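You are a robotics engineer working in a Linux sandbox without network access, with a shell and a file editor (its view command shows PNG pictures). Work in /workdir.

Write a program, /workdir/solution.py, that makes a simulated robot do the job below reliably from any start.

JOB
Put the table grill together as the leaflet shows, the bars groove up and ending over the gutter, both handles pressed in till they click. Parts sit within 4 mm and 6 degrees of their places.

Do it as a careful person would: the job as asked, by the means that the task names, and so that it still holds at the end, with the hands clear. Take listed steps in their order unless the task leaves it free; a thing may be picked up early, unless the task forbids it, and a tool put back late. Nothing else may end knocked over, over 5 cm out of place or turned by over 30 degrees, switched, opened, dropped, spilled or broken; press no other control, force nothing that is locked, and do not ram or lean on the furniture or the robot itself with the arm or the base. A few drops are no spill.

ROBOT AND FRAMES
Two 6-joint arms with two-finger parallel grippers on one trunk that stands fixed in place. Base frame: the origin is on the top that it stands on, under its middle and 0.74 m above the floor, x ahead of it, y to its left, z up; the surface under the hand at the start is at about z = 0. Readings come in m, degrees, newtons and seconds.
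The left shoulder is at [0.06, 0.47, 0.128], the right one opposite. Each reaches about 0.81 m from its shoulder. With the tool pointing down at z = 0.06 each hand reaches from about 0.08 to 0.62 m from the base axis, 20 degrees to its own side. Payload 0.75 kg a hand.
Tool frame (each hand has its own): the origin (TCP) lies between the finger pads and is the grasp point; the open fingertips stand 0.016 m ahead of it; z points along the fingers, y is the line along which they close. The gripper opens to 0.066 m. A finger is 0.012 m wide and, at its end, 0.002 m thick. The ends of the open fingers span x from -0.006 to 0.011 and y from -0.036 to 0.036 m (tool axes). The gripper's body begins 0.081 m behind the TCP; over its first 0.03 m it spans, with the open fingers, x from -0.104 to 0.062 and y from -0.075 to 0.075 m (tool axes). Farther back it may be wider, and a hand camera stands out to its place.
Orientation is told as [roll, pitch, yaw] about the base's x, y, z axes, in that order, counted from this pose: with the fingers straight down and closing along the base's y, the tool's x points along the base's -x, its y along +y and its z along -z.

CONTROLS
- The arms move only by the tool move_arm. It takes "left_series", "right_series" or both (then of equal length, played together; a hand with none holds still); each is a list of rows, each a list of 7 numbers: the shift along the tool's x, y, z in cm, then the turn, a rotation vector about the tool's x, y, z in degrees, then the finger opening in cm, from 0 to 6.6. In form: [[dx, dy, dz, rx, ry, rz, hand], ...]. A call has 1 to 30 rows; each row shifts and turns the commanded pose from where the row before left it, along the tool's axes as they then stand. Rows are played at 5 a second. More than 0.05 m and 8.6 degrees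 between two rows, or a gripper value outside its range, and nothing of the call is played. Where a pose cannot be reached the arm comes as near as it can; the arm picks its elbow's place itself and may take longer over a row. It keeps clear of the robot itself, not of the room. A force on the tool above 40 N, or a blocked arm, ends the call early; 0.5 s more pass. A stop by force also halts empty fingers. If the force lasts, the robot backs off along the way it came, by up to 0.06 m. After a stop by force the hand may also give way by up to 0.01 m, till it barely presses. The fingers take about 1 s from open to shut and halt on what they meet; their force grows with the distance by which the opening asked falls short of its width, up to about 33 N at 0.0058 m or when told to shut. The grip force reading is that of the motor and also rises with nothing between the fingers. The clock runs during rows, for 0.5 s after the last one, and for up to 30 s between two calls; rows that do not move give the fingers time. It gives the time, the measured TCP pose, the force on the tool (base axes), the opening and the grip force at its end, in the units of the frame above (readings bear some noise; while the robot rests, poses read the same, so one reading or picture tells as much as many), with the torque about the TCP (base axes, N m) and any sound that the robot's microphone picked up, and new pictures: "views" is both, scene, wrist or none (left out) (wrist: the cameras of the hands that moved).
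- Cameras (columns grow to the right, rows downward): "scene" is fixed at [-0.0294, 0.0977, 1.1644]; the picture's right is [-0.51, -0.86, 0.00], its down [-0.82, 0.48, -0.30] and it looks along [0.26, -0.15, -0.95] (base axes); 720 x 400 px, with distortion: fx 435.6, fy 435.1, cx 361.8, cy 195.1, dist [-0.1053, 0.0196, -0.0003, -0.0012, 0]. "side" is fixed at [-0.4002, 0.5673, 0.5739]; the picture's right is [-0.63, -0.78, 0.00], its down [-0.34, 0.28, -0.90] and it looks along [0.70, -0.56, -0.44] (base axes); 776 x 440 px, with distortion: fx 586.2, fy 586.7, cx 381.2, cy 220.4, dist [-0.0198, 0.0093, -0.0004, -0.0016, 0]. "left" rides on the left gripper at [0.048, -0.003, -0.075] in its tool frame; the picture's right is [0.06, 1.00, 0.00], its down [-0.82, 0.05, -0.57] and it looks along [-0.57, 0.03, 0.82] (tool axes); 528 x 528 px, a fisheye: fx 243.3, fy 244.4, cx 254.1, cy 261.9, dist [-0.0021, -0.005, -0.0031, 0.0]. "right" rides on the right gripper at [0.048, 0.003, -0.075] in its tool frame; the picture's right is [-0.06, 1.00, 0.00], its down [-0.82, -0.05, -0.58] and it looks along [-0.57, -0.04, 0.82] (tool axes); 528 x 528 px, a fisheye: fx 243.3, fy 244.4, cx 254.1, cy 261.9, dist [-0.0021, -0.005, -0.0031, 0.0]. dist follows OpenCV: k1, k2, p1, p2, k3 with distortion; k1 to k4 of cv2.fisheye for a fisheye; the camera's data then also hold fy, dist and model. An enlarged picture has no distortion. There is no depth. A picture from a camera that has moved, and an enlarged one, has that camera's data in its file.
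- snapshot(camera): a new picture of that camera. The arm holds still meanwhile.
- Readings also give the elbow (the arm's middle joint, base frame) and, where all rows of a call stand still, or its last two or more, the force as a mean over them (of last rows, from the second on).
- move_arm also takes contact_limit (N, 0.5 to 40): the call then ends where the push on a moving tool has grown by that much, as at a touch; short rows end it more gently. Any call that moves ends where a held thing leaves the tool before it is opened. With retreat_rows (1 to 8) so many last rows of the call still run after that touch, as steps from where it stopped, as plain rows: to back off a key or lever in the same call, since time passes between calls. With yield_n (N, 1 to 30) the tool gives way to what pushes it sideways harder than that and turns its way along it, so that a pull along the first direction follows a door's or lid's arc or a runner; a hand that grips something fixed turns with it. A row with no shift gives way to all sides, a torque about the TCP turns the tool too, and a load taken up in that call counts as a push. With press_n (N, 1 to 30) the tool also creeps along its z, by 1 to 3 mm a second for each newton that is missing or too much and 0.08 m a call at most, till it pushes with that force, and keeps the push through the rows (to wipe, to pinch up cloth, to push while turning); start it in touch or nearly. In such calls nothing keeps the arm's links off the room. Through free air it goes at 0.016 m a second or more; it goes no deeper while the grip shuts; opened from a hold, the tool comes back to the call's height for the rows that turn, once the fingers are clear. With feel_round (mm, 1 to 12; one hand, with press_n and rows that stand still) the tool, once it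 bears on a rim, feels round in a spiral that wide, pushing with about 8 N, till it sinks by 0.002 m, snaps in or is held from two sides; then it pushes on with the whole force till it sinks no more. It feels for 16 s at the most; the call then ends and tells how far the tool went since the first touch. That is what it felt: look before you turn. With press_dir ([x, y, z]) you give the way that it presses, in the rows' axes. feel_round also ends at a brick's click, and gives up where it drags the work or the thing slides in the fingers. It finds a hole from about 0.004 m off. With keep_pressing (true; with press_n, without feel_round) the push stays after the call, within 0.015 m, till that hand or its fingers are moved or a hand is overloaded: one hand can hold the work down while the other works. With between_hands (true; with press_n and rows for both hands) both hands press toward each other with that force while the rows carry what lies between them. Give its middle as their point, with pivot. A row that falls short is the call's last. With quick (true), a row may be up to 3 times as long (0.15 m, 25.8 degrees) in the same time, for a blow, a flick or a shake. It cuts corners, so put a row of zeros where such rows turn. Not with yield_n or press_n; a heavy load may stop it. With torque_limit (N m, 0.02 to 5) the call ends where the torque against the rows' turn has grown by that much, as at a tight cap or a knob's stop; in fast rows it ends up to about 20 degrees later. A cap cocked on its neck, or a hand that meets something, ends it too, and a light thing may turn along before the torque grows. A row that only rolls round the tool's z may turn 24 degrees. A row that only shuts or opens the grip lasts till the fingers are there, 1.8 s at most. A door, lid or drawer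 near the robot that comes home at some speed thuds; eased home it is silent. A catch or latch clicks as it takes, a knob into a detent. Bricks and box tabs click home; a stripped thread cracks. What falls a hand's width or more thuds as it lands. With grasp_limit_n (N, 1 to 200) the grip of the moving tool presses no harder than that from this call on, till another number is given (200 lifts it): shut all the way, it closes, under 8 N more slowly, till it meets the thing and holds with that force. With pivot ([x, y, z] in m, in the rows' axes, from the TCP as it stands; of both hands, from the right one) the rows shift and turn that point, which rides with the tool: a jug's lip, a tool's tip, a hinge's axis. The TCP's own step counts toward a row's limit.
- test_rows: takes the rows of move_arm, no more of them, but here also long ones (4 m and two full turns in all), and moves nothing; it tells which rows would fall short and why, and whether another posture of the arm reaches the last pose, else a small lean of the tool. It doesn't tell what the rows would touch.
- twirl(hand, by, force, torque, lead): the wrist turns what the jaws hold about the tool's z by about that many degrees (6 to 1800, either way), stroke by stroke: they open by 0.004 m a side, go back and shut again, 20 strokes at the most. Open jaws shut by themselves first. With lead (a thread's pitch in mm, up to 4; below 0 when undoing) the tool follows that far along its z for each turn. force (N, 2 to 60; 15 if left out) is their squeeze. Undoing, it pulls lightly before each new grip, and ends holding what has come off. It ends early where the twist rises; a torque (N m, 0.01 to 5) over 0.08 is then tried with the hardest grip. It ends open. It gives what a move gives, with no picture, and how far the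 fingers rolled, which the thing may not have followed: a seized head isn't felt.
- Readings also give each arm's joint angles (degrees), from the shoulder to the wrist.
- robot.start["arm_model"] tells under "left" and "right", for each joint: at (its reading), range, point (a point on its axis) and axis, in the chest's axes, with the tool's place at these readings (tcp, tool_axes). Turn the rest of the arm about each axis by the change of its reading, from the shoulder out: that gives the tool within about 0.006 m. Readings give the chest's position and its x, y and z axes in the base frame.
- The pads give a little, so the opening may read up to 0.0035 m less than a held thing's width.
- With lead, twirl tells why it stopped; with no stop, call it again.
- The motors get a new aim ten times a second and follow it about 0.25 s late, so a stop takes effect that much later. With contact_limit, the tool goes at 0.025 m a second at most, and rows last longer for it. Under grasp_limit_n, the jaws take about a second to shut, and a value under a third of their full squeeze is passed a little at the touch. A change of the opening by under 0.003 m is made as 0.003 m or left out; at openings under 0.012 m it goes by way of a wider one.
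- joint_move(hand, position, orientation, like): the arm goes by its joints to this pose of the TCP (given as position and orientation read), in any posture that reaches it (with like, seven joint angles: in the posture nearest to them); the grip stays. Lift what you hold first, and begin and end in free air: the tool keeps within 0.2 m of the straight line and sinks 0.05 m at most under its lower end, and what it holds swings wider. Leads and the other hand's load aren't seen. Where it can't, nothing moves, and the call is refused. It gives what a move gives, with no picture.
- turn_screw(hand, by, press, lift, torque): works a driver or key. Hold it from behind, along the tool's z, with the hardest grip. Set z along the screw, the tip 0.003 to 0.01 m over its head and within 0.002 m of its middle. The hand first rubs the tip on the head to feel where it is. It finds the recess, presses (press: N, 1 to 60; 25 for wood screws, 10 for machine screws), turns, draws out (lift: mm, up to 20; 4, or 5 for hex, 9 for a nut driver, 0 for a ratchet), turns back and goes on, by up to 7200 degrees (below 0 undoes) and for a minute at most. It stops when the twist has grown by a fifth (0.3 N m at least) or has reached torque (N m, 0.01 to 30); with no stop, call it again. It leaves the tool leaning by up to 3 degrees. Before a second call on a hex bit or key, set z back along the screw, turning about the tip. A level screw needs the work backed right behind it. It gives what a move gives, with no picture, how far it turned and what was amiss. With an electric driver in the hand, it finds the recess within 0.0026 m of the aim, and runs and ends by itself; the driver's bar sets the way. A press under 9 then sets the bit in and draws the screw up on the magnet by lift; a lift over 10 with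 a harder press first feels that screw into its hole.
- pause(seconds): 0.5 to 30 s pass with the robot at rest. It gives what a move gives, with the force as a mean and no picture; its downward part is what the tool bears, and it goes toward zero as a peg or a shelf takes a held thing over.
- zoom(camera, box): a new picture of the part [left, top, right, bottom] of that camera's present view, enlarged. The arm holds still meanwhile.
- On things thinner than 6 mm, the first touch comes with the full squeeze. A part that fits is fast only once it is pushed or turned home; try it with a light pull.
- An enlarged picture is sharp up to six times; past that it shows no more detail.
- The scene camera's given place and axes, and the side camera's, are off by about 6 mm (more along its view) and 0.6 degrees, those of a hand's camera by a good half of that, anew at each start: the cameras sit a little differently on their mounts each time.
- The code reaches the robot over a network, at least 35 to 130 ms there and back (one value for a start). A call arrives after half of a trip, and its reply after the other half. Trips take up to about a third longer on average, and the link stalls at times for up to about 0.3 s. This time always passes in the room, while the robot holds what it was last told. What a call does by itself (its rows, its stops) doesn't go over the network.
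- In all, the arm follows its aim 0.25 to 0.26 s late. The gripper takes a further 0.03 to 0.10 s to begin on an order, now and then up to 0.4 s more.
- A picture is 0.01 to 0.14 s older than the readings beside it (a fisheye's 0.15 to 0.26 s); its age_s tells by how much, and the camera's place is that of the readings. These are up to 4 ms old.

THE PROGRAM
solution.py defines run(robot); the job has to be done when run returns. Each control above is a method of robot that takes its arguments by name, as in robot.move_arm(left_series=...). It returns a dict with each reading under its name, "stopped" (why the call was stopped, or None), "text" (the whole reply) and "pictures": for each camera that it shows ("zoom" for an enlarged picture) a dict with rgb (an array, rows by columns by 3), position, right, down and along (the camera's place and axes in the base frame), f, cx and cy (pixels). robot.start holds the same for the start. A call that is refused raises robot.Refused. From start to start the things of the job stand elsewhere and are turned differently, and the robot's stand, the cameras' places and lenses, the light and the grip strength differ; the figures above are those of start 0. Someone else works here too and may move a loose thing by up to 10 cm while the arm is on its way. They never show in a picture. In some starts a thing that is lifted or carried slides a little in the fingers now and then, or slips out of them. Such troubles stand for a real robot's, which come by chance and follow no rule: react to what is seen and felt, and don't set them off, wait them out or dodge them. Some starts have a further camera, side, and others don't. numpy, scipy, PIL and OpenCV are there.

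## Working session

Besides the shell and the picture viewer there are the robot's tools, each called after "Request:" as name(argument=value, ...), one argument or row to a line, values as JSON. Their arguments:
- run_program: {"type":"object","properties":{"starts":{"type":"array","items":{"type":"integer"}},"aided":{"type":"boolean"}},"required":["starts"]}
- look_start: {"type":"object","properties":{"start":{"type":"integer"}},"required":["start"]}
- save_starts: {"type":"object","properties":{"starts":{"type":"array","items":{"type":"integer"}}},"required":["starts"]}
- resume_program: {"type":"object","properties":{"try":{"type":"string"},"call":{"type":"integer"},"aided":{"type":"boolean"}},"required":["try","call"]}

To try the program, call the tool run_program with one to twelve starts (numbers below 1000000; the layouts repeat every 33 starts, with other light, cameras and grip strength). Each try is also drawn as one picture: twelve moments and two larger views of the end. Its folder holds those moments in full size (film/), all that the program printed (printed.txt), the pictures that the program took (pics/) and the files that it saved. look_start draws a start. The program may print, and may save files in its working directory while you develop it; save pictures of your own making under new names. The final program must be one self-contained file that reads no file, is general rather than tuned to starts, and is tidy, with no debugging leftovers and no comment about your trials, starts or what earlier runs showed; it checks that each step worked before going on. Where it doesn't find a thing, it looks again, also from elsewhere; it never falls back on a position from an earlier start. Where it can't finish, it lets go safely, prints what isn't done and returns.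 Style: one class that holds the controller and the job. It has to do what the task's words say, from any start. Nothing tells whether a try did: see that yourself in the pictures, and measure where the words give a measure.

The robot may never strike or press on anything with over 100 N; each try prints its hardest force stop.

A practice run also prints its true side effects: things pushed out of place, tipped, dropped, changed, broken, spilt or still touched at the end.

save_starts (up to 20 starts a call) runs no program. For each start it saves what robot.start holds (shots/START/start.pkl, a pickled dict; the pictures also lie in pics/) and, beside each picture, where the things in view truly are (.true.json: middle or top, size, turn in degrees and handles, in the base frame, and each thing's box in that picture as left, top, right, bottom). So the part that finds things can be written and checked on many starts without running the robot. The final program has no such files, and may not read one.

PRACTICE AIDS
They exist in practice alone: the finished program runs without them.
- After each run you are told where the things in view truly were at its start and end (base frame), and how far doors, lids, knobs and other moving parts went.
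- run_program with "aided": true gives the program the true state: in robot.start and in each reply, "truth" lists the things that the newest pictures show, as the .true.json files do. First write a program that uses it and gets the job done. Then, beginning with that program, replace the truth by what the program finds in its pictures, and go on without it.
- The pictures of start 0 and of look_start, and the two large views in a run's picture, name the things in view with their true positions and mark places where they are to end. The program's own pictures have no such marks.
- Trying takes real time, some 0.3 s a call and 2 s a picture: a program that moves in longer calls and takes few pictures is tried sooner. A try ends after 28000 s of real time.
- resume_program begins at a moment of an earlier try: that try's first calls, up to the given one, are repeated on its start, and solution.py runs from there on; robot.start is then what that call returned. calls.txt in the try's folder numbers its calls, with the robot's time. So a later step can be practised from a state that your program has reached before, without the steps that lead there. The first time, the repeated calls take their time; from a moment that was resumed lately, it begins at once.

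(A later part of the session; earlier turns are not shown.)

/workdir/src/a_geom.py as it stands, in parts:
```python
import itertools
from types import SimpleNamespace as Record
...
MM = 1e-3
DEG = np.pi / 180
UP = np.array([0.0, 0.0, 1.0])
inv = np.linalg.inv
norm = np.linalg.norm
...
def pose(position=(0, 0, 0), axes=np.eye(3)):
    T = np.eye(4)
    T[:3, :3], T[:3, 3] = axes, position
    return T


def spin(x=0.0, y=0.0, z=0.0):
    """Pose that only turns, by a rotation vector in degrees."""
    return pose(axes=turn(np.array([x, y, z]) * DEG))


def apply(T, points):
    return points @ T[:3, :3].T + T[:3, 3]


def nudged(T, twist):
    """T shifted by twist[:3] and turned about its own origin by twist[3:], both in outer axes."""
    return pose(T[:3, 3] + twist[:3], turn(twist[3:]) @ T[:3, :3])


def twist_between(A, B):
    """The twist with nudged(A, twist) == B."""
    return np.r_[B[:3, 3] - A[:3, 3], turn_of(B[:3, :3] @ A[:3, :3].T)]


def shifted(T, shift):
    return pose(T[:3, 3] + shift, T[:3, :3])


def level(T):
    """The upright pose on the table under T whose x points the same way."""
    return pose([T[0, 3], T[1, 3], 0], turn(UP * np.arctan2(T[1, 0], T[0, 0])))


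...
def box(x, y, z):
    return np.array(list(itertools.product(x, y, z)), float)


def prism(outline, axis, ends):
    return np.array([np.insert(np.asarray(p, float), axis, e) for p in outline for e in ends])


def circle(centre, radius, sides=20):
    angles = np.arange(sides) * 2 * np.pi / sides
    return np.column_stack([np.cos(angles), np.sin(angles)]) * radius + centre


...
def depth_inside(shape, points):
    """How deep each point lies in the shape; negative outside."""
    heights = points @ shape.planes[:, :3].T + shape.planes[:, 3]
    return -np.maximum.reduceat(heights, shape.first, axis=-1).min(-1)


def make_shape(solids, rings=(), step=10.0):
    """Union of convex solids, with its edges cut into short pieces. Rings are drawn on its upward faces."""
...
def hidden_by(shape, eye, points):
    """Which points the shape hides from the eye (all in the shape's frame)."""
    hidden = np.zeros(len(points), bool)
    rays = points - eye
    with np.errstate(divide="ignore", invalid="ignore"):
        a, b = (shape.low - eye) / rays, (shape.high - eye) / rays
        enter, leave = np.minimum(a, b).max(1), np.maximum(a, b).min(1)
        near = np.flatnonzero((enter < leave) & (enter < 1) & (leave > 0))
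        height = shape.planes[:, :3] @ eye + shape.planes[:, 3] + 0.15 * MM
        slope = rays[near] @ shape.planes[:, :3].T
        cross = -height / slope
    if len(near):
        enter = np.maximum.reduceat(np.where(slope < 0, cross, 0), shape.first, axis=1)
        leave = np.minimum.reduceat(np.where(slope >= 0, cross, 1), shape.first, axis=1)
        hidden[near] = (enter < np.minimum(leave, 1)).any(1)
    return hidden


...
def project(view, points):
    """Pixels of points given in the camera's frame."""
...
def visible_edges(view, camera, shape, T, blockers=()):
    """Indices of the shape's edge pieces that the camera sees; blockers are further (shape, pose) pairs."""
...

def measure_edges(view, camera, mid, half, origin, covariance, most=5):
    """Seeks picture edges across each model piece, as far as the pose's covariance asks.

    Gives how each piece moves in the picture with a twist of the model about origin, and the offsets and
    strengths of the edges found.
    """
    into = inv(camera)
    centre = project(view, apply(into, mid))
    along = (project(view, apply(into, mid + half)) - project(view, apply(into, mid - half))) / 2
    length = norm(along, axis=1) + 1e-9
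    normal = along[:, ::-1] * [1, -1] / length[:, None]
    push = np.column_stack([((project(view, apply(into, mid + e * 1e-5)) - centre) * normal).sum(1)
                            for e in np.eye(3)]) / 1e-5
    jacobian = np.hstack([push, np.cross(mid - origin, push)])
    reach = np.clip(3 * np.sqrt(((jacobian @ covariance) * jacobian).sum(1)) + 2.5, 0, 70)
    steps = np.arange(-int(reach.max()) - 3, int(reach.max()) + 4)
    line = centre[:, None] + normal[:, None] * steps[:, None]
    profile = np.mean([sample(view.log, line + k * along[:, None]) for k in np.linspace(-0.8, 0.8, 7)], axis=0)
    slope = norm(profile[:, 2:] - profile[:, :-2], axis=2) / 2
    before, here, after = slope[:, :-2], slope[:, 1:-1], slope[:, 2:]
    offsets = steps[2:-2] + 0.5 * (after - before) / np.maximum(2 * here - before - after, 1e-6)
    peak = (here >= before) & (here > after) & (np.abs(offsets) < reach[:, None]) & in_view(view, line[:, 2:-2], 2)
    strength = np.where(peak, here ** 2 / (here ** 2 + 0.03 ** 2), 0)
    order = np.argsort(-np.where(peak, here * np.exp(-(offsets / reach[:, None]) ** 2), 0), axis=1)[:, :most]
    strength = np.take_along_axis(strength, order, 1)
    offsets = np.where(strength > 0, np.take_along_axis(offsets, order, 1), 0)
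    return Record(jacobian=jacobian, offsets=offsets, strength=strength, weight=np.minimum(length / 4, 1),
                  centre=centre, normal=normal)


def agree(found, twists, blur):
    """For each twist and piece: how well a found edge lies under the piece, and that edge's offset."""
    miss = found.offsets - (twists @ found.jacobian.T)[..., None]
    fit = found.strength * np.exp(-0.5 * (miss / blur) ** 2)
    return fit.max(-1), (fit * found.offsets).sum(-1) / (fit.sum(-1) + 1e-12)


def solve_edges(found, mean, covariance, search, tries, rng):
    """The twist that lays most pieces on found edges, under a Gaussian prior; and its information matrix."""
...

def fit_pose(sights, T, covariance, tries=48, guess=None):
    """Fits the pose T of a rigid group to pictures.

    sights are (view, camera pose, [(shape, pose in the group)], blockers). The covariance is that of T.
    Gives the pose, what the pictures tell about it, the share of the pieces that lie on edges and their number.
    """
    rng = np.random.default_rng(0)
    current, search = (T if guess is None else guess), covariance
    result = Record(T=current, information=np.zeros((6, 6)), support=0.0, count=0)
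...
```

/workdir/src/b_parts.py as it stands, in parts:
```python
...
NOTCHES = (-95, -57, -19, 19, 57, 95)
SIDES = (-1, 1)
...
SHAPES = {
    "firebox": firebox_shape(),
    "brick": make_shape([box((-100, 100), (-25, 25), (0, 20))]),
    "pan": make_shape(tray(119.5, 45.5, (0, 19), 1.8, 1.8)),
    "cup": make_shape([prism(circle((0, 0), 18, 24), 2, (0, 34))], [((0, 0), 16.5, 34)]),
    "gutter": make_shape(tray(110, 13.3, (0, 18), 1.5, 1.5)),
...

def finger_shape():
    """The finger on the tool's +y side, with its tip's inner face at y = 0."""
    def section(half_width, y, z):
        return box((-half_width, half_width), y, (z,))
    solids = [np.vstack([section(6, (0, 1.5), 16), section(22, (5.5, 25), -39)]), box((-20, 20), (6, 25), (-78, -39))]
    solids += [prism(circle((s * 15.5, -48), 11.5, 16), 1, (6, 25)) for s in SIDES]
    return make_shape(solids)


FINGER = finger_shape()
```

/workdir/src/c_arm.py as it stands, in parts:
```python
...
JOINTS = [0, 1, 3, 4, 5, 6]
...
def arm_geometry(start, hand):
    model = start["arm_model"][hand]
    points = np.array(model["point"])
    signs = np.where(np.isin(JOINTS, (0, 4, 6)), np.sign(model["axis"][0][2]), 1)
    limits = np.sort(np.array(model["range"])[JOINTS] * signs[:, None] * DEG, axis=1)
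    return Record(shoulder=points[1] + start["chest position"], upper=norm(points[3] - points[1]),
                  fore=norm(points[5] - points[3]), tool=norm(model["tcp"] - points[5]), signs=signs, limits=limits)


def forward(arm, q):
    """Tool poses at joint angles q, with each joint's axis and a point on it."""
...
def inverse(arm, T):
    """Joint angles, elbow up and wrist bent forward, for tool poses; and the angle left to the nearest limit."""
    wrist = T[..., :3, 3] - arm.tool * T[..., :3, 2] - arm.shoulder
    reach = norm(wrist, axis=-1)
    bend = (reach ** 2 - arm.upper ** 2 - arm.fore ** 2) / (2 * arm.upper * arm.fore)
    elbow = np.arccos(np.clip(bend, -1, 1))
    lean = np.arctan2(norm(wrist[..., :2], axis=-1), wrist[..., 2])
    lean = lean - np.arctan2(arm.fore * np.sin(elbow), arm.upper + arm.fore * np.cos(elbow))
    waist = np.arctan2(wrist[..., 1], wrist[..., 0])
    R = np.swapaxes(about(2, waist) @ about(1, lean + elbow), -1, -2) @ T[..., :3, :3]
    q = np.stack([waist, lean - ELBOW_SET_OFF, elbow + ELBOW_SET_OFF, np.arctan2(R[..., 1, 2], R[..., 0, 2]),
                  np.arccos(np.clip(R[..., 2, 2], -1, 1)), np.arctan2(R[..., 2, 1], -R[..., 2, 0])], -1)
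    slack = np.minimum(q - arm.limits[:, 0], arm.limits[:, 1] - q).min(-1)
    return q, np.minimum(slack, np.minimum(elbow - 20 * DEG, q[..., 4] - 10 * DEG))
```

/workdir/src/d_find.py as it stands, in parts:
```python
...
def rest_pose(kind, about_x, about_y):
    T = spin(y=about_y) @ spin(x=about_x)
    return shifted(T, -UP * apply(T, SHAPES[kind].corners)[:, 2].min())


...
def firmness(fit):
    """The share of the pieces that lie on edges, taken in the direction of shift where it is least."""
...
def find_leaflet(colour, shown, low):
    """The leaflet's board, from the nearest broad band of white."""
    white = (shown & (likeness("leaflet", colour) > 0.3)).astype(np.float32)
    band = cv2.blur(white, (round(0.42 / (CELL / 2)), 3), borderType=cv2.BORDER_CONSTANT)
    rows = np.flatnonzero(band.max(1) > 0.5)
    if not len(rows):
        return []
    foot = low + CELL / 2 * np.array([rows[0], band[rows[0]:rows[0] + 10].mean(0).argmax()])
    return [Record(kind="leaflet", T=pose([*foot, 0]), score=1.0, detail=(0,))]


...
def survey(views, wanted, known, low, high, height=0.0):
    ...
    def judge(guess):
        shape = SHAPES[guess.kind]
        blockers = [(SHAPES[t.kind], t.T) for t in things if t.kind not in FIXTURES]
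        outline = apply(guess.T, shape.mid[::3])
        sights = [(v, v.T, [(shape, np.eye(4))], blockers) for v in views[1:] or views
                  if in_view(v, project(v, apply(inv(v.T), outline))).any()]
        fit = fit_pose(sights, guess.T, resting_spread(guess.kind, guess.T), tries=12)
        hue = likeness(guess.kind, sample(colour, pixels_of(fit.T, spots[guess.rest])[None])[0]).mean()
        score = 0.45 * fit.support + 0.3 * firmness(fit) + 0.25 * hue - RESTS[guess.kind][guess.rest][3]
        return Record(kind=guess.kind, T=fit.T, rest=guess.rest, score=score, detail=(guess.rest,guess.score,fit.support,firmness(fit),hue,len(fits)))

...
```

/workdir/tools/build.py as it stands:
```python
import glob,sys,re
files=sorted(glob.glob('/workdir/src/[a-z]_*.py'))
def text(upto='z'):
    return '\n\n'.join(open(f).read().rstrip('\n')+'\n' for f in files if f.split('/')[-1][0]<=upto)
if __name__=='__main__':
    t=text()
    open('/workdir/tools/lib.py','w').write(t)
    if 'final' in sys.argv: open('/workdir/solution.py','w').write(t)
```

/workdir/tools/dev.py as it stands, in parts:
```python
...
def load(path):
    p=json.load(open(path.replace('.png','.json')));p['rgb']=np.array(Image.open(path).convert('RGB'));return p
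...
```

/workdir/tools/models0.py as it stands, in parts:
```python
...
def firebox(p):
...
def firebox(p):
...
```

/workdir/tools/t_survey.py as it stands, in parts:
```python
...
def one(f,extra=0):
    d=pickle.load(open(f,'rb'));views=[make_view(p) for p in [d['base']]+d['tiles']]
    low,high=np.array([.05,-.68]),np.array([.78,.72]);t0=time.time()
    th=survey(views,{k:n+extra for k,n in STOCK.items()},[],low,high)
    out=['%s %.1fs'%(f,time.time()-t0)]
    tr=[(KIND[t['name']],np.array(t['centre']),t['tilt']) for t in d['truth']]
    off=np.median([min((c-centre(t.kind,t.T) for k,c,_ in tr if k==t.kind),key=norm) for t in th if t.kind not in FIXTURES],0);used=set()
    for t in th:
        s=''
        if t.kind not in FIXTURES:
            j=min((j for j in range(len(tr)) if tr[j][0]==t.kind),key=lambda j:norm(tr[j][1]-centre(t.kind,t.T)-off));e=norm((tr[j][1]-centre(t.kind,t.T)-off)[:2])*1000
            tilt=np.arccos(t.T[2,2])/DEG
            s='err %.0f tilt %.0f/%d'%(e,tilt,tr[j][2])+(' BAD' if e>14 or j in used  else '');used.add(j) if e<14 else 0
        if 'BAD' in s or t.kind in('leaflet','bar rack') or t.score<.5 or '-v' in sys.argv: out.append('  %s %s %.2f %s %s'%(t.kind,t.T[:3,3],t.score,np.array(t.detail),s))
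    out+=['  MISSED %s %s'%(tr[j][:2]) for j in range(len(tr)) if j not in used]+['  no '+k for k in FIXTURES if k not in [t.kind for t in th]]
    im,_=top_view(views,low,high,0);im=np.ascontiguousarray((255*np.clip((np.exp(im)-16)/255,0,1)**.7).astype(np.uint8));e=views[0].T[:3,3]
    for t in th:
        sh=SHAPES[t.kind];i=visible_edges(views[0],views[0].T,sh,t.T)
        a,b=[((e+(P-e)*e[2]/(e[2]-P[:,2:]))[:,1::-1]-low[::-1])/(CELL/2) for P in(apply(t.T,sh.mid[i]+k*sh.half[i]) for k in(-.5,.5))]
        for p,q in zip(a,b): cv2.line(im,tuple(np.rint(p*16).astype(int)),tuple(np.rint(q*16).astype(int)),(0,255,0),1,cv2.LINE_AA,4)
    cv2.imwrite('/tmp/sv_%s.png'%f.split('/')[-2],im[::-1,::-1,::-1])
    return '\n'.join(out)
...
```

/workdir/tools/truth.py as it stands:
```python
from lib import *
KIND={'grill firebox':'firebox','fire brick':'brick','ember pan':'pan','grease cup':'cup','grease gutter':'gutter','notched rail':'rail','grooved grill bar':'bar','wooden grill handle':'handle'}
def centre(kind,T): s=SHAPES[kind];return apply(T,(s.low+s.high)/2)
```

View /tmp/w_a1.png

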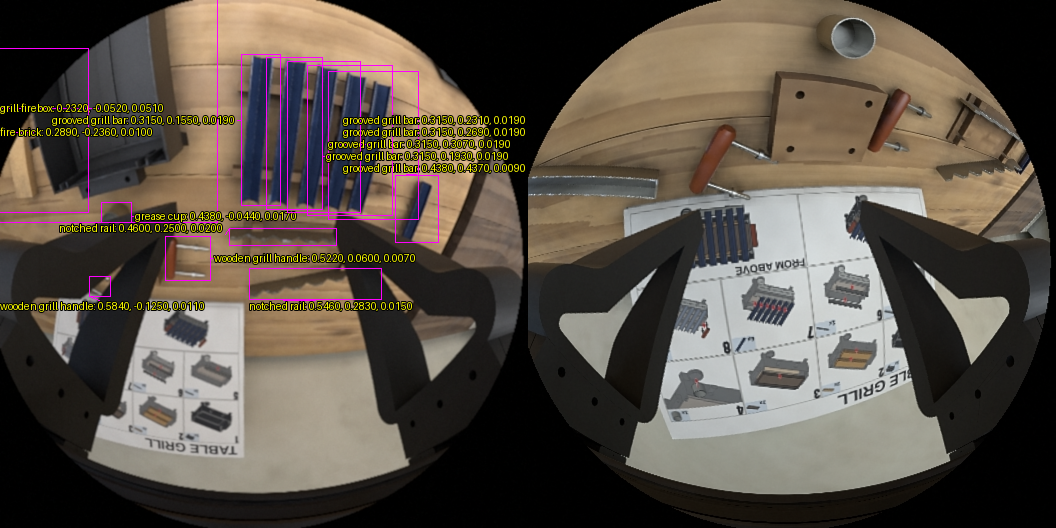

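```bash
cd /workdir
python3 - <<'E'
import re
s=open('src/a_geom.py').read()
s=s.replace("hidden[near] = (enter < np.minimum(leave, 1)).any(1)","hidden[near] = ((enter > 0) & (enter < np.minimum(leave, 1))).any(1)")
open('src/a_geom.py','w').write(s)
s=open('src/b_parts.py').read()
s=s[:s.index('\n\ndef finger_shape')]
open('src/b_parts.py','w').write(s)
s=open('src/c_arm.py').read()
s+='''

def finger_shape():
    """The finger on the tool's +y side, with its tip's inner face at y = 0."""
    def section(half_width, y, z):
        return box((-half_width, half_width), y, (z,))
    solids = [np.vstack([section(6, (0, 1.5), 16), section(22, (0, 25), -39)]), box((-20, 20), (0, 40), (-78, -39))]
    solids += [prism(circle((s * 15.5, -48), 11.5, 8), 1, (0, 25)) for s in SIDES]
    return make_shape(solids)


def finger_spheres():
    spheres = [(x, 15.5, z, 11.5) for x in (-15.5, 0, 15.5) for z in (-48, -64)]
    for u in np.linspace(0, 1, 12):
        for x in np.linspace(-1, 1, 3 if u < 0.4 else 5) * (6 + 16 * u):
            spheres += [(x, 1.5 + 23.5 * u, 16 - 55 * u, 0), (x, 3 * u, 16 - 55 * u, 0)]
    return np.array(spheres) * MM


FINGER, FINGER_SPHERES = finger_shape(), finger_spheres()
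PALM = make_shape([box((-32, 32), (-77, 77), (-105, -73)), box((32, 66), (-30, 30), (-105, -68)),
                   box((-115, -32), (-30, 30), (-145, -90)), box((-35, 35), (-35, 35), (-235, -105))], step=100)
PALM_SPHERES = np.array([(x, y, -90, 19) for x in (-13, 13) for y in range(-60, 61, 20)]
                        + [(47, -14, -87, 21), (47, 14, -87, 21), (-50, 0, -115, 29), (-88, 0, -118, 33)]
                        + [(0, 0, z, 39) for z in (-130, -165, -200)]) * MM
LINK = make_shape([box((-40, 40), (-40, 40), (-40, 345))], step=400)
POST = make_shape([prism(circle((0, 0), 55, 8), 2, (0, 600))], step=600)
FOOT = make_shape([prism(circle((0, 0), 100, 8), 2, (0, 80)), prism(circle((0, 0), 65, 8), 2, (80, 170))], step=600)


def carried(T, spheres):
    """Spheres (x, y, z, radius) at each of the poses T."""
    centres = spheres[:, :3] @ np.swapaxes(T[..., :3, :3], -1, -2) + T[..., None, :3, 3]
    return np.concatenate([centres, np.broadcast_to(spheres[:, 3:], centres.shape[:-1] + (1,))], -1)


def gripper_spheres(gap):
    finger = FINGER_SPHERES + [0, gap / 2, 0, 0]
    return np.vstack([finger, finger * [1, -1, 1, 1], PALM_SPHERES])


def gripper_solids(T, gap):
    return [(FINGER, T @ spin(z=z) @ pose([0, gap / 2, 0])) for z in (0, 180)] + [(PALM, T)]


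def link_solids(arm, q):
    _, axes, points = forward(arm, q)
    links = []
    for start, end in ((points[1], points[2]), (points[2], points[3])):
        along = (end - start) / norm(end - start)
        links.append((LINK, pose(start, np.column_stack([np.cross(axes[1], along), axes[1], along]))))
    return links


def forearm_spheres(arm, q):
    points = forward(arm, q)[2]
    centres = points[..., 2:3, :] + np.linspace(0, 0.85, 7)[:, None] * (points[..., 3:4, :] - points[..., 2:3, :])
    return np.concatenate([centres, np.full(centres.shape[:-1] + (1,), 0.035)], -1)


def clearance(spheres, solids, horizon=0.04):
    """The least distance of each set of spheres from the (shape, pose) pairs, told up to a horizon."""
    centres, radii = spheres[..., :3], spheres[..., 3]
    room = np.full(radii.shape, horizon)
    low, high = (f(centres.reshape(-1, 3), axis=0) + s * (horizon + 0.04) for f, s in ((np.min, -1), (np.max, 1)))
    for shape, T in solids:
        corners = apply(T, shape.corners)
        if (corners.max(0) < low).any() or (corners.min(0) > high).any():
            continue
        local = (centres - T[:3, 3]) @ T[:3, :3]
        near = np.maximum(shape.low - local, local - shape.high).max(-1) - radii < horizon
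        if near.any():
            room[near] = np.minimum(room[near], -depth_inside(shape, local[near]) - radii[near])
    return room.min(-1)
'''
open('src/c_arm.py','w').write(s)
E
cat > src/e_steps.py <<'E'
# ---------------------------------------------------------------- the leaflet's steps, and ways to hold the parts

def make_step(name, kind, place, slope=0.0, cant=0.0, mouth=8.0, yaw=0.0):
    """A part's seat in the firebox. It is let go canted about its lower edge; its guides begin `mouth` higher."""
    seat = pose(np.array(place) * MM) @ spin(x=slope) @ spin(z=yaw)
    edge = pose([0, -np.sign(cant) * SHAPES[kind].high[1], 0])
    return Record(name=name, kind=kind, seat=seat, loose=seat @ edge @ spin(x=cant) @ inv(edge), mouth=mouth * MM)


STEPS = ([make_step(f"brick {n}", "brick", (0, s * 35.5, 32), cant=s * 9, mouth=6) for n, s in enumerate(SIDES, 1)]
         + [make_step("ember pan", "pan", (0, 0, 52), mouth=49),
            make_step("grease cup", "cup", (96, -104, 21.5), mouth=7.2),
            make_step("gutter", "gutter", (0, -99.5, 65.7)),
            make_step("upper rail", "rail", (0, 55, 83), mouth=18),
            make_step("lower rail", "rail", (0, -55, 78), mouth=18)]
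         + [make_step(f"bar {n}", "bar", (x, -8, 99), slope=2.6, yaw=90) for n, x in enumerate(NOTCHES, 1)]
         + [make_step(f"handle {n}", "handle", (s * 134, 0, 130.3), mouth=20, yaw=90) for n, s in enumerate(SIDES, 1)])

# Pinches across a part's length: y and z of the pads' middle, the hand's roll about x, the width (mm), and a cost.
PINCHES = {
    "brick": [(0, 16, 0, 50, 0), (14, 10, -90, 20, 1), (-14, 10, 90, 20, 1)],
    "pan": [(s * 44.6, 13, 0, 1.8, 0) for s in SIDES],
    "cup": [(0, 24, 0, 36, 0), (0, 10, 180, 36, 0), (0, 9, 90, 0, 0)][:2],
    "gutter": [(0, 13, 0, 26.6, 0), (0, 5, 180, 26.6, 0)] + [(s * 12.55, 13, 0, 1.5, 0.2) for s in SIDES]
              + [(s * 3, 9, -s * 90, 18, 1) for s in SIDES],
    "rail": [(0, 16, 0, 4, 0), (0, 14, 180, 4, 0)] + [(s * 6.5, 15, -s * 90, 30, 0) for s in SIDES],
    "bar": [(0, 15, 0, 24, 0), (0, 11, 180, 24, 0.5)] + [(s * 1.3, 13.1, -s * 49, 21.5, 3) for s in SIDES],
    "handle": [(-1.5 * np.sin(r * DEG), 1.5 * np.cos(r * DEG), r, 18.4, (r / 90) ** 2 / 2) for r in range(-135, 136, 15)],
}
# Places along the part (mm), and the distance from its middle that costs one point.
SLIDES = {"brick": ((0, 12, 24), 12), "pan": ((0, 25, 50), 25), "cup": ((0,), 1), "gutter": ((0, 25, 50), 35),
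          "rail": ((0, 38, 76), 45), "bar": ((0, 20, 40, 60), 35), "handle": ((0, 12, 28), 20)}
PAD = 8 * MM


def symmetries(kind):
    """Changes of a part's pose that leave it looking the same."""
    turns = [spin(z=z) for z in range(0, 360, 15 if kind == "cup" else 180)]
    if kind == "brick":
        turns += [pose([0, 0, 20 * MM]) @ spin(x=180) @ T for T in turns]
    return np.array(turns)


@functools.cache
def grasps_of(kind):
    """Tool poses in the part's frame at which the hand can close on it."""
    slides, scale = SLIDES[kind]
    slides = sorted({s * x for x in slides for s in SIDES})
    tilts = range(-40, 41, 20) if kind == "handle" else range(-50, 51, 10)
    rows = []
    for (y, z, roll, width, cost), x, tilt, flip in itertools.product(PINCHES[kind], slides, tilts, (0, 180)):
        T = pose(np.array([x, y, z]) * MM) @ spin(x=roll + 180) @ spin(y=tilt) @ spin(z=flip) @ pose([0, 0, -PAD])
        if kind == "cup":
            rows += [(spin(z=yaw) @ T, width * MM, cost + (tilt / 30) ** 2) for yaw in (0, 20, 70, 90, 110, 160)]
        else:
            rows.append((T, width * MM, cost + (x / scale) ** 2 + (tilt / 30) ** 2))
    T, width, cost = map(np.array, zip(*rows))
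    fits = clearance(opened(T, width + 0.01), [(SHAPES[kind], np.eye(4))], 0.005) > 2 * MM
    return Record(T=T[fits], width=width[fits], cost=cost[fits])


def opened(T, gaps):
    """The spheres of grippers at poses T, each with its own gap."""
    spheres = carried(T, gripper_spheres(0.0))
    side = np.sign(gripper_spheres(1.0)[:, 1] - gripper_spheres(0.0)[:, 1])
    spheres[..., :3] += (np.asarray(gaps)[..., None] / 2 * side)[..., None] * T[..., None, :3, 1]
    return spheres


def above_table(spheres):
    return (spheres[..., 2] - spheres[..., 3]).min(-1)
E
sed -i 's/^import itertools/import functools\nimport itertools/' src/a_geom.py; python3 tools/build.py
cat > tools/layouts.py <<'E'
import sys,json,pickle;sys.path.insert(0,'/workdir/tools')
from truth import *
def things_of(truth):
    out=[]
    for t in truth:
        if t['name'] not in KIND: continue
        k=KIND[t['name']];sh=SHAPES[k];yaw=t['yaw']+(90 if k=='bar' else 0)
        if k=='handle' and t['size'][0]<t['size'][1]: yaw+=90
        R=spin(z=yaw)@spin(x=t['tilt'])
        T=shifted(R,np.array(t['centre'])-centre(k,R))
        T=shifted(T,UP*(t['foot_top_z'][0]-apply(T,sh.corners)[:,2].min()))
        out.append(Record(kind=k,T=T))
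    return out
def layout(n):
    seen={}
    for cam in ('scene','side'):
        try: d=json.load(open(f'/workdir/shots/{n}/pics/000_{cam}.true.json'))
        except FileNotFoundError: continue
        for t in d['things']: seen[tuple(t['centre'])]=t
    return pickle.load(open(f'/workdir/shots/{n}/start.pkl','rb')),list(seen.values())
E
cat > /tmp/r1.py <<'E'
import sys;sys.path.insert(0,'/workdir/tools')
from layouts import *
import time
for k in PINCHES: print(k,len(grasps_of(k).cost))
print([t for t in layout(0)[1] if 'handle' in t['name']])
for n in range(20):
    start,tr=layout(n);th=things_of(tr);arms={h:arm_geometry(start,h) for h in('left','right')}
    F=[t for t in th if t.kind=='firebox'][0].T;done=[(SHAPES['firebox'],F)];out=[]
    def rate(h,P,g,solids):
        T=P@g.T;q,sl=inverse(arms[h],T);ok=(sl>3*DEG)&(inverse(arms[h],T+pose([0,0,.07])-np.eye(4))[1]>0)&(T[...,2,2]<-.2)
        c=np.full(ok.shape,np.inf)
        if ok.any():
            S=opened(T[ok],np.broadcast_to(g.width,ok.shape)[ok]+.006);room=np.minimum(clearance(S,solids,.006),above_table(S)+.003)
            c[ok]=np.where(room>.002,0,np.inf)
        return c+g.cost
    for st in STEPS:
        g=grasps_of(st.kind);pl={h:rate(h,F@st.loose,g,done) for h in arms};res=[]
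        for t in th:
            if t.kind!=st.kind: continue
            others=[(SHAPES[o.kind],o.T) for o in th if o is not t]
            if not hasattr(t,'pk'): t.pk={h:rate(h,(t.T@symmetries(t.kind))[:,None],g,others) for h in arms}
            res.append((min((t.pk[h]+pl[h]-g.cost).min() for h in arms),id(t),t))
        if not res: out.append(st.name+':none');continue
        c,_,t=min(res);th=[o for o in th if o is not t];done.append((SHAPES[st.kind],F@st.seat))
        if c>2.5: out.append('%s:%.1f(pick %s place %s)'%(st.name,c,''.join(h[0] for h in arms if np.isfinite(t.pk[h]).any()),''.join(h[0] for h in arms if np.isfinite(pl[h]).any())))
    print(n,np.round(F[:2,3],2),round(np.arctan2(F[1,0],F[0,0])/DEG),'; '.join(out),flush=True)
E
time OMP_NUM_THREADS=1 python3 /tmp/r1.py
```

```text
brick 288
pan 60
cup 264
gutter 432
rail 392
bar 544
handle 558
[{'name': 'wooden grill handle', 'centre': [0.522, 0.06, 0.007], 'size': [0.019, 0.08, 0.072], 'yaw': 81.0, 'tilt': 85, 'foot_top_z': [-0.005, 0.02], 'box': [264, 225, 309, 254]}, {'name': 'wooden grill handle', 'centre': [0.584, -0.125, 0.011], 'size': [0.019, 0.08, 0.072], 'yaw': -119.0, 'tilt': 94, 'foot_top_z': [-0.001, 0.023], 'box': [325, 194, 361, 215]}]
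0 [ 0.23 -0.03] 10 lower rail:inf(pick l place r); handle 1:inf(pick  place lr); handle 2:inf(pick r place lr)
1 [0.31 0.03] 178 grease cup:inf(pick r place l); gutter:inf(pick r place l); handle 2:inf(pick  place lr)
2 [0.27 0.05] -178 gutter:inf(pick r place l); lower rail:inf(pick l place lr); handle 1:inf(pick  place lr); handle 2:inf(pick  place lr)
3 [0.22 0.06] -97 handle 1:inf(pick  place lr); handle 2:inf(pick  place lr)
4 [0.35 0.03] -88 brick 1:4.0(pick r place lr); brick 2:4.0(pick r place lr); bar 5:3.0(pick lr place lr); bar 6:inf(pick  place r); handle 2:inf(pick  place lr)
5 [ 0.36 -0.1 ] -95 brick 2:inf(pick r place r); bar 2:3.4(pick l place lr); bar 3:inf(pick lr place r); bar 4:inf(pick l place r); bar 5:inf(pick l place r); bar 6:inf(pick l place r); handle 1:inf(pick  place lr); handle 2:inf(pick  place r)
6 [0.37 0.1 ] -85 brick 1:inf(pick r place l); brick 2:inf(pick lr place l); ember pan:4.1(pick r place lr); handle 1:inf(pick  place l); handle 2:inf(pick  place lr)
7 [0.24 0.11] -16 brick 1:inf(pick r place l); brick 2:inf(pick lr place l); ember pan:inf(pick r place l); handle 1:inf(pick  place lr); handle 2:inf(pick  place lr)
8 [0.26 0.04] -86 brick 2:inf(pick  place lr); bar 6:inf(pick  place lr); handle 1:inf(pick  place lr); handle 2:inf(pick  place lr)
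9 [ 0.3  -0.01] 171 grease cup:inf(pick r place l); gutter:inf(pick r place l); handle 1:inf(pick  place lr); handle 2:inf(pick  place lr)
10 [0.24 0.09] 1 brick 1:inf(pick r place l); brick 2:inf(pick lr place l); handle 1:inf(pick  place lr); handle 2:inf(pick  place lr)
11 [ 0.37 -0.04] -92 bar 4:inf(pick l place r); bar 5:inf(pick lr place r); bar 6:inf(pick l place r); handle 1:inf(pick  place lr); handle 2:inf(pick  place lr)
12 [0.27 0.05] 1 
13 [0.27 0.  ] -96 bar 6:inf(pick  place r); handle 2:inf(pick  place lr)
14 [0.38 0.01] -85 brick 1:4.0(pick r place lr); brick 2:4.0(pick r place lr); bar 5:inf(pick l place r); bar 6:inf(pick l place r); handle 2:inf(pick  place lr)
15 [ 0.35 -0.04] -86 bar 4:inf(pick l place r); bar 5:inf(pick l place r); bar 6:inf(pick l place r); handle 2:inf(pick  place lr)
16 [ 0.37 -0.01] -97 brick 2:inf(pick r place lr); bar 5:3.4(pick l place lr); bar 6:inf(pick l place r); handle 1:inf(pick  place lr); handle 2:inf(pick  place lr)
17 [0.31 0.06] -90 brick 1:inf(pick r place l); brick 2:inf(pick r place l); handle 1:inf(pick l place lr); handle 2:inf(pick  place lr)
18 [ 0.27 -0.07] 180 grease cup:inf(pick r place l); upper rail:inf(pick l place r); handle 1:inf(pick  place lr); handle 2:inf(pick  place lr)
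19 [0.3  0.12] 88 brick 1:inf(pick r place l); brick 2:inf(pick r place l); ember pan:4.1(pick r place lr); gutter:inf(pick r place l); handle 2:inf(pick  place l)
real	0m37.738s
user	0m36.073s
sys	0m1.062s
```

```bash
cd /workdir
python3 - <<'E'
s=open('src/a_geom.py').read()
a=s.index('def measure_edges');b=s.index('    reach = np.clip(3 *')
s=s[:a]+'''def edge_motion(view, camera, mid, half, origin):
    """Where model pieces lie in the picture, and how they move across it with a twist of the model about origin."""
    into = inv(camera)
    centre = project(view, apply(into, mid))
    along = (project(view, apply(into, mid + half)) - project(view, apply(into, mid - half))) / 2
    length = norm(along, axis=1) + 1e-9
    normal = along[:, ::-1] * [1, -1] / length[:, None]
    push = np.column_stack([((project(view, apply(into, mid + e * 1e-5)) - centre) * normal).sum(1)
                            for e in np.eye(3)]) / 1e-5
    return centre, along, normal, np.hstack([push, np.cross(mid - origin, push)]), np.minimum(length / 4, 1)


def measure_edges(view, camera, mid, half, origin, covariance, most=5):
    """Offsets and strengths of picture edges across each model piece, as far out as the pose's covariance asks."""
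    centre, along, normal, jacobian, weight = edge_motion(view, camera, mid, half, origin)
'''+s[b:]
s=s.replace('''    return Record(jacobian=jacobian, offsets=offsets, strength=strength, weight=np.minimum(length / 4, 1),
                  centre=centre, normal=normal)''','''    return Record(jacobian=jacobian, offsets=offsets, strength=strength, weight=weight)''')
a=s.index('def fit_pose')
s=s[:a]+'''def seen_pieces(sight, shape, T):
    """Middles and half-lengths, in outer axes, of the shape's edge pieces that a sight takes in."""
    index = visible_edges(sight.view, sight.camera, shape, T, sight.blockers)
    return apply(T, shape.mid[index]), shape.half[index] @ T[:3, :3].T


def fit_pose(sights, shape, T, covariance, tries=48):
    """Fits the shape's pose to sights (a view, its camera's pose and what blocks it), from T with this covariance.

    Gives the pose, what the pictures tell about it, and the share of the pieces that lie on edges: in all the
    sights and in the last.
    """
    rng = np.random.default_rng(0)
    current, search = T, covariance
    result = Record(T=T, information=np.zeros((6, 6)), support=0.0, latest=0.0, count=0)
    for count in (tries, max(tries // 2, 1), 1):
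        pieces = [(sight, *seen_pieces(sight, shape, current)) for sight in sights]
        batches = [measure_edges(sight.view, sight.camera, mid, half, current[:3, 3], search)
                   for sight, mid, half in pieces if len(mid)]
        if not batches:
            return result
        found = Record(**{name: np.concatenate([getattr(b, name) for b in batches]) for name in vars(batches[0])})
        twist, information = solve_edges(found, twist_between(current, T), covariance, search, count, rng)
        current = nudged(current, twist)
        search = inv(inv(covariance) + information / 30)
        fit, last = agree(found, twist, 0.9)[0], batches[-1].weight
        result = Record(T=current, information=information, count=found.weight.sum(), found=found, agreement=fit,
                        support=fit @ found.weight / (found.weight.sum() + 1e-9),
                        latest=fit[-len(last):] @ last / (last.sum() + 1e-9))
    return result
'''
open('src/a_geom.py','w').write(s)
s=open('src/d_find.py').read()
s=s.replace('''[(v, v.T, [(shape, np.eye(4))], blockers) for v in views[1:] or views''','''[Record(view=v, camera=v.T, blockers=blockers) for v in views[1:] or views''')
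s=s.replace("fit_pose(sights, guess.T, resting","fit_pose(sights, shape, guess.T, resting")
s=s.replace(", detail=(guess.rest,guess.score,fit.support,firmness(fit),hue,len(fits)))",")").replace(", score=1.0, detail=(0,))",", score=1.0)")
s=s.replace('''    rows = np.flatnonzero(band.max(1) > 0.5)
    if not len(rows):''','''    broad = (band.max(1) > 0.5).astype(np.float32)
    rows = np.flatnonzero((broad > 0) & (np.convolve(broad, np.ones(60))[59:] > 40))
    if not len(rows):''')
s=s.replace("from the nearest broad band of white","from where a broad and deep field of white begins")
open('src/d_find.py','w').write(s)
s=open('tools/t_survey.py').read()
s=s.replace("t.score,np.array(t.detail),s)","t.score,'',s)")
open('tools/t_survey.py','w').write(s)
s=open('src/c_arm.py').read()
s=s.replace('''    return q, np.minimum(slack, np.minimum(elbow - 20 * DEG, q[..., 4] - 10 * DEG))''','''    off_axis = (norm(wrist[..., :2], axis=-1) - 0.1) * 4
    return q, np.min([slack, off_axis, elbow - 16 * DEG, 125 * DEG - elbow, q[..., 4] - 10 * DEG], axis=0)''')
s=s.replace("limits = np.sort(np.array(model[\"range\"])[JOINTS] * signs[:, None] * DEG, axis=1)","limits = np.sort(np.array(model[\"range\"])[JOINTS] * signs[:, None] * DEG, axis=1) + [5 * DEG, -5 * DEG]")
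s=s.replace(", signs=signs, limits=limits",", limits=limits")
s=s.replace("spheres += [(x, 1.5 + 23.5 * u, 16 - 55 * u, 0), (x, 3 * u, 16 - 55 * u, 0)]","spheres += [(x, 1.5 + 23.5 * u, 16 - 55 * u, u), (x, 3 * u, 16 - 55 * u, 0)]")
a=s.index('def gripper_spheres');b=s.index('def gripper_solids')
s=s[:a]+'''def gripper_spheres(T, gap):
    """The spheres of grippers at the poses T, each with its own gap."""
    spheres = carried(T, np.vstack([FINGER_SPHERES, FINGER_SPHERES * [1, -1, 1, 1], PALM_SPHERES]))
    side = np.repeat([0.5, -0.5, 0], [len(FINGER_SPHERES), len(FINGER_SPHERES), len(PALM_SPHERES)])
    spheres[..., :3] += (np.asarray(gap)[..., None] * side)[..., None] * T[..., None, :3, 1]
    return spheres


def shape_spheres(shape, T):
    """Points on the edges of a shape at the poses T, as spheres without size."""
    return carried(T, np.insert(shape.mid[::len(shape.mid) // 80 + 1], 3, 0, axis=1))


def height_of(spheres):
    return (spheres[..., 2] - spheres[..., 3]).min(-1)


'''+s[b:]
open('src/c_arm.py','w').write(s)
s=open('src/e_steps.py').read()
s=s[:s.index('# Pinches across')]+'''# Pinches across a part's length: y and z of the fingertips, the hand's roll about x, the width (mm), and a cost.
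PINCHES = {
    "brick": [(0, 7, 0, 50, 0)] + [(s * 10, 10, -s * 90, 20, 1) for s in SIDES],
    "pan": [(s * 44.6, 5.5, 0, 1.8, 0) for s in SIDES],
    "cup": [(0, 14, 0, 36, 0)],
    "gutter": [(0, 5, 0, 26.6, 0), (0, 13, 180, 26.6, 0)] + [(s * 12.55, 5.5, 0, 1.5, 0.2) for s in SIDES]
              + [(-s * 4, 9, -s * 90, 18, 1) for s in SIDES],
    "rail": [(0, 9, 0, 4, 0), (0, 21, 180, 4, 0)] + [(-s * 2, 15, -s * 90, 30, 0) for s in SIDES],
    "bar": [(0, 7.5, 0, 24, 0), (0, 21, 180, 24, 0.5)] + [(-s * 7.5, 7.7, -s * 49, 21.5, 4) for s in SIDES],
    "handle": [(6 * np.sin(r * DEG), -6 * np.cos(r * DEG), r, 18.4, (r / 90) ** 2 / 2) for r in range(-135, 136, 15)],
}
# Places along the part (mm), and the distance from its middle that costs one point.
SLIDES = {"brick": ((0, 10, 20), 10), "pan": ((0, 25, 50), 25), "cup": ((0,), 1), "gutter": ((0, 25, 50), 35),
          "rail": ((0, 38, 76), 45), "bar": ((0, 20, 40, 60), 35), "handle": ((0, 12, 28), 20)}


@functools.cache
def symmetries(kind):
    """Changes of a part's pose that leave it looking the same."""
    turns = [spin(z=z) for z in range(0, 360, 15 if kind == "cup" else 180)]
    if kind == "brick":
        turns += [pose([0, 0, 20 * MM]) @ spin(x=180) @ T for T in turns]
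    return np.array(turns)


@functools.cache
def grasps_of(kind):
    """Tool poses in the part's frame at which a hand can close on it: a basic set, then its symmetric copies."""
    slides, scale = SLIDES[kind]
    slides = sorted({s * x for x in slides for s in SIDES})
    tilts = range(-40, 41, 20) if kind == "handle" else range(-50, 51, 10)
    yaws = (0, 20, 70, 90, 110, 160) if kind == "cup" else (0,)
    rows = []
    for (y, z, roll, width, cost), x, tilt, yaw, flip in itertools.product(PINCHES[kind], slides, tilts, yaws, (0, 180)):
        back = 6 * abs(np.sin(tilt * DEG)) + 8 * np.cos(tilt * DEG)
        T = spin(z=yaw) @ pose(np.array([x, y, z]) * MM) @ spin(x=roll + 180) @ pose([0, 0, -back * MM])
        T = T @ spin(y=tilt) @ spin(z=flip) @ pose([0, 0, -8 * MM])
        rows.append((T, width * MM, cost + (x / scale) ** 2 + (tilt / 30) ** 2))
    T, width, cost = map(np.array, zip(*rows))
    fits = clearance(gripper_spheres(T, width + 0.01), [(SHAPES[kind], np.eye(4))], 0.005) > 2 * MM
    copies = len(symmetries(kind))
    return Record(T=(symmetries(kind)[:, None] @ T[fits]).reshape(-1, 4, 4), width=np.tile(width[fits], copies),
                  cost=np.tile(cost[fits], copies), basic=fits.sum(), copies=copies)


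def crowding(kind, T, width, among):
    """The cost of closing a second hand at each of the grasps `among` while one holds the part at T."""
    grasps = grasps_of(kind)
    spheres = gripper_spheres(grasps.T[among], grasps.width[among] + 0.012)
    room = clearance(spheres, gripper_solids(T, width + 0.012), 0.015)
    return np.where(room > 0.006, (0.015 - room) / 0.005, np.inf)


def middle_of(kind, T):
    return apply(T, (SHAPES[kind].low + SHAPES[kind].high) / 2)


def mismatch(kind, T, goal):
    """The distance and the angle by which a part lies off a goal, whichever way round."""
    angles = [norm(twist_between(T, G)[3:]) for G in goal @ symmetries(kind)]
    angle = np.arccos(min(T[:3, 2] @ goal[:3, 2], 1)) if kind == "cup" else min(angles)
    return norm(middle_of(kind, T) - middle_of(kind, goal)), angle


def rolled(kind, T):
    """The part's pose, and the poses that look like it from afar: those of its other rests about the same axis."""
    rolls = {"bar": (0, 41, -41, 90, -90, 180), "gutter": (0, 90, -90), "rail": (0, 90, -90),
             "handle": (0, 25, -25, 50, -50, 70, -70, 88, -88, 110, -110)}.get(kind, ())
    floor = max(apply(T, SHAPES[kind].corners)[:, 2].min(), 0)
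    others = []
    for roll in rolls:
        R = level(T) @ rest_pose(kind, roll, 0)
        shift = T[:3, 3] - R[:3, 3] if kind == "handle" else middle_of(kind, T) - middle_of(kind, R)
        others.append(shifted(R, [*shift[:2], 0 if kind == "handle" else floor]))
    return [T] + [R for R in others if kind == "handle" or mismatch(kind, R, T)[1] > 15 * DEG]
'''
open('src/e_steps.py','w').write(s)
E
python3 tools/build.py; OMP_NUM_THREADS=1 python3 tools/t_survey.py; python3 -c "
import pickle
d=pickle.load(open('/workdir/runs/004_start0/log.pkl','rb'));print(d[1][3][2]['text']);print(d[0].keys())"
```

```text
runs/005_start0/log.pkl 13.2s
  leaflet [ 0.63 -0.05  0.  ] 1.00  
  bar rack [ 0.32  0.25 -0.  ] 0.43  
runs/005_start2/log.pkl 12.0s
  leaflet [0.62 0.09 0.  ] 1.00  
  bar rack [ 0.31  0.39 -0.  ] 0.47  
runs/006_start1/log.pkl 13.0s
  leaflet [0.63 0.01 0.  ] 1.00  
  bar rack [ 0.33  0.31 -0.  ] 0.44  
runs/006_start12/log.pkl 14.0s
  leaflet [0.63 0.05 0.  ] 1.00  
  bar rack [ 0.32  0.36 -0.  ] 0.48  
runs/006_start13/log.pkl 13.1s
  leaflet [0.58 0.01 0.  ] 1.00  
  bar rack [ 0.27  0.3  -0.  ] 0.47  
runs/006_start19/log.pkl 16.4s
  leaflet [0.62 0.11 0.  ] 1.00  
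  bar rack [0.3  0.41 0.  ] 0.45  
runs/006_start3/log.pkl 12.6s
  leaflet [0.62 0.06 0.  ] 1.00  
  bar rack [ 0.31  0.36 -0.  ] 0.36  
runs/006_start4/log.pkl 13.2s
  leaflet [0.65 0.01 0.  ] 1.00  
  handle [0.53 0.12 0.06] 0.65  err 50 tilt 11/85 BAD
  bar rack [ 0.33  0.3  -0.  ] 0.38  
  MISSED handle [0.55 0.13 0.01]
runs/006_start5/log.pkl 10.7s
  leaflet [ 0.62 -0.11  0.  ] 1.00  
  bar rack [ 0.32  0.19 -0.  ] 0.47  
time: 12.0
left_position: [0.1979, 0.5493, 0.325]
left_orientation: [-1.3, 0.0, -0.1]
left_ft_force: [-0.9, -0.3, -2.0]
left_mean force: [-0.29, -0.86, -1.11]
left_moment: [0.03, -0.02, 0.02]
left_finger_gap: 0.0659
left_grip_force: 0.1
left_joint angles: [-31.4, -33.5, 0.0, 101.3, 1.2, 113.0, -31.0]
left_elbow: [-0.039, 0.4098, 0.411]
right_position: [0.1801, -0.2356, 0.1833]
right_orientation: [-9.6, -18.5, 46.8]
right_ft_force: [0.4, -0.5, 0.5]
right_mean force: [0.33, -0.56, 0.18]
right_moment: [-0.04, 0.01, 0.04]
right_finger_gap: 0.0659
right_grip_force: 0.1
right_joint angles: [75.9, -25.8, 0.0, 126.1, -18.6, 69.1, 35.7]
right_elbow: [0.0409, -0.5448, 0.4239]
right joints allow a turn about the tool's z of: [140.0, -210.0]
chest position: [0.0001, -0.0001, 0.1279]
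chest axes: [[1.0, 0.0, 0.0], [0.0, 1.0, 0.0], [0.0, 0.0, 1.0]]
dict_keys(['stopped', 'text', 'time', 'left_position', 'left_orientation', 'left_ft_force', 'left_moment', 'left_finger_gap', 'left_grip_force', 'left_joint angles', 'left_elbow', 'right_position', 'right_orientation', 'right_ft_force', 'right_moment', 'right_finger_gap', 'right_grip_force', 'right_joint angles', 'right_elbow', 'chest position', 'chest axes', 'truth', 'pictures', 'arm_model'])
```

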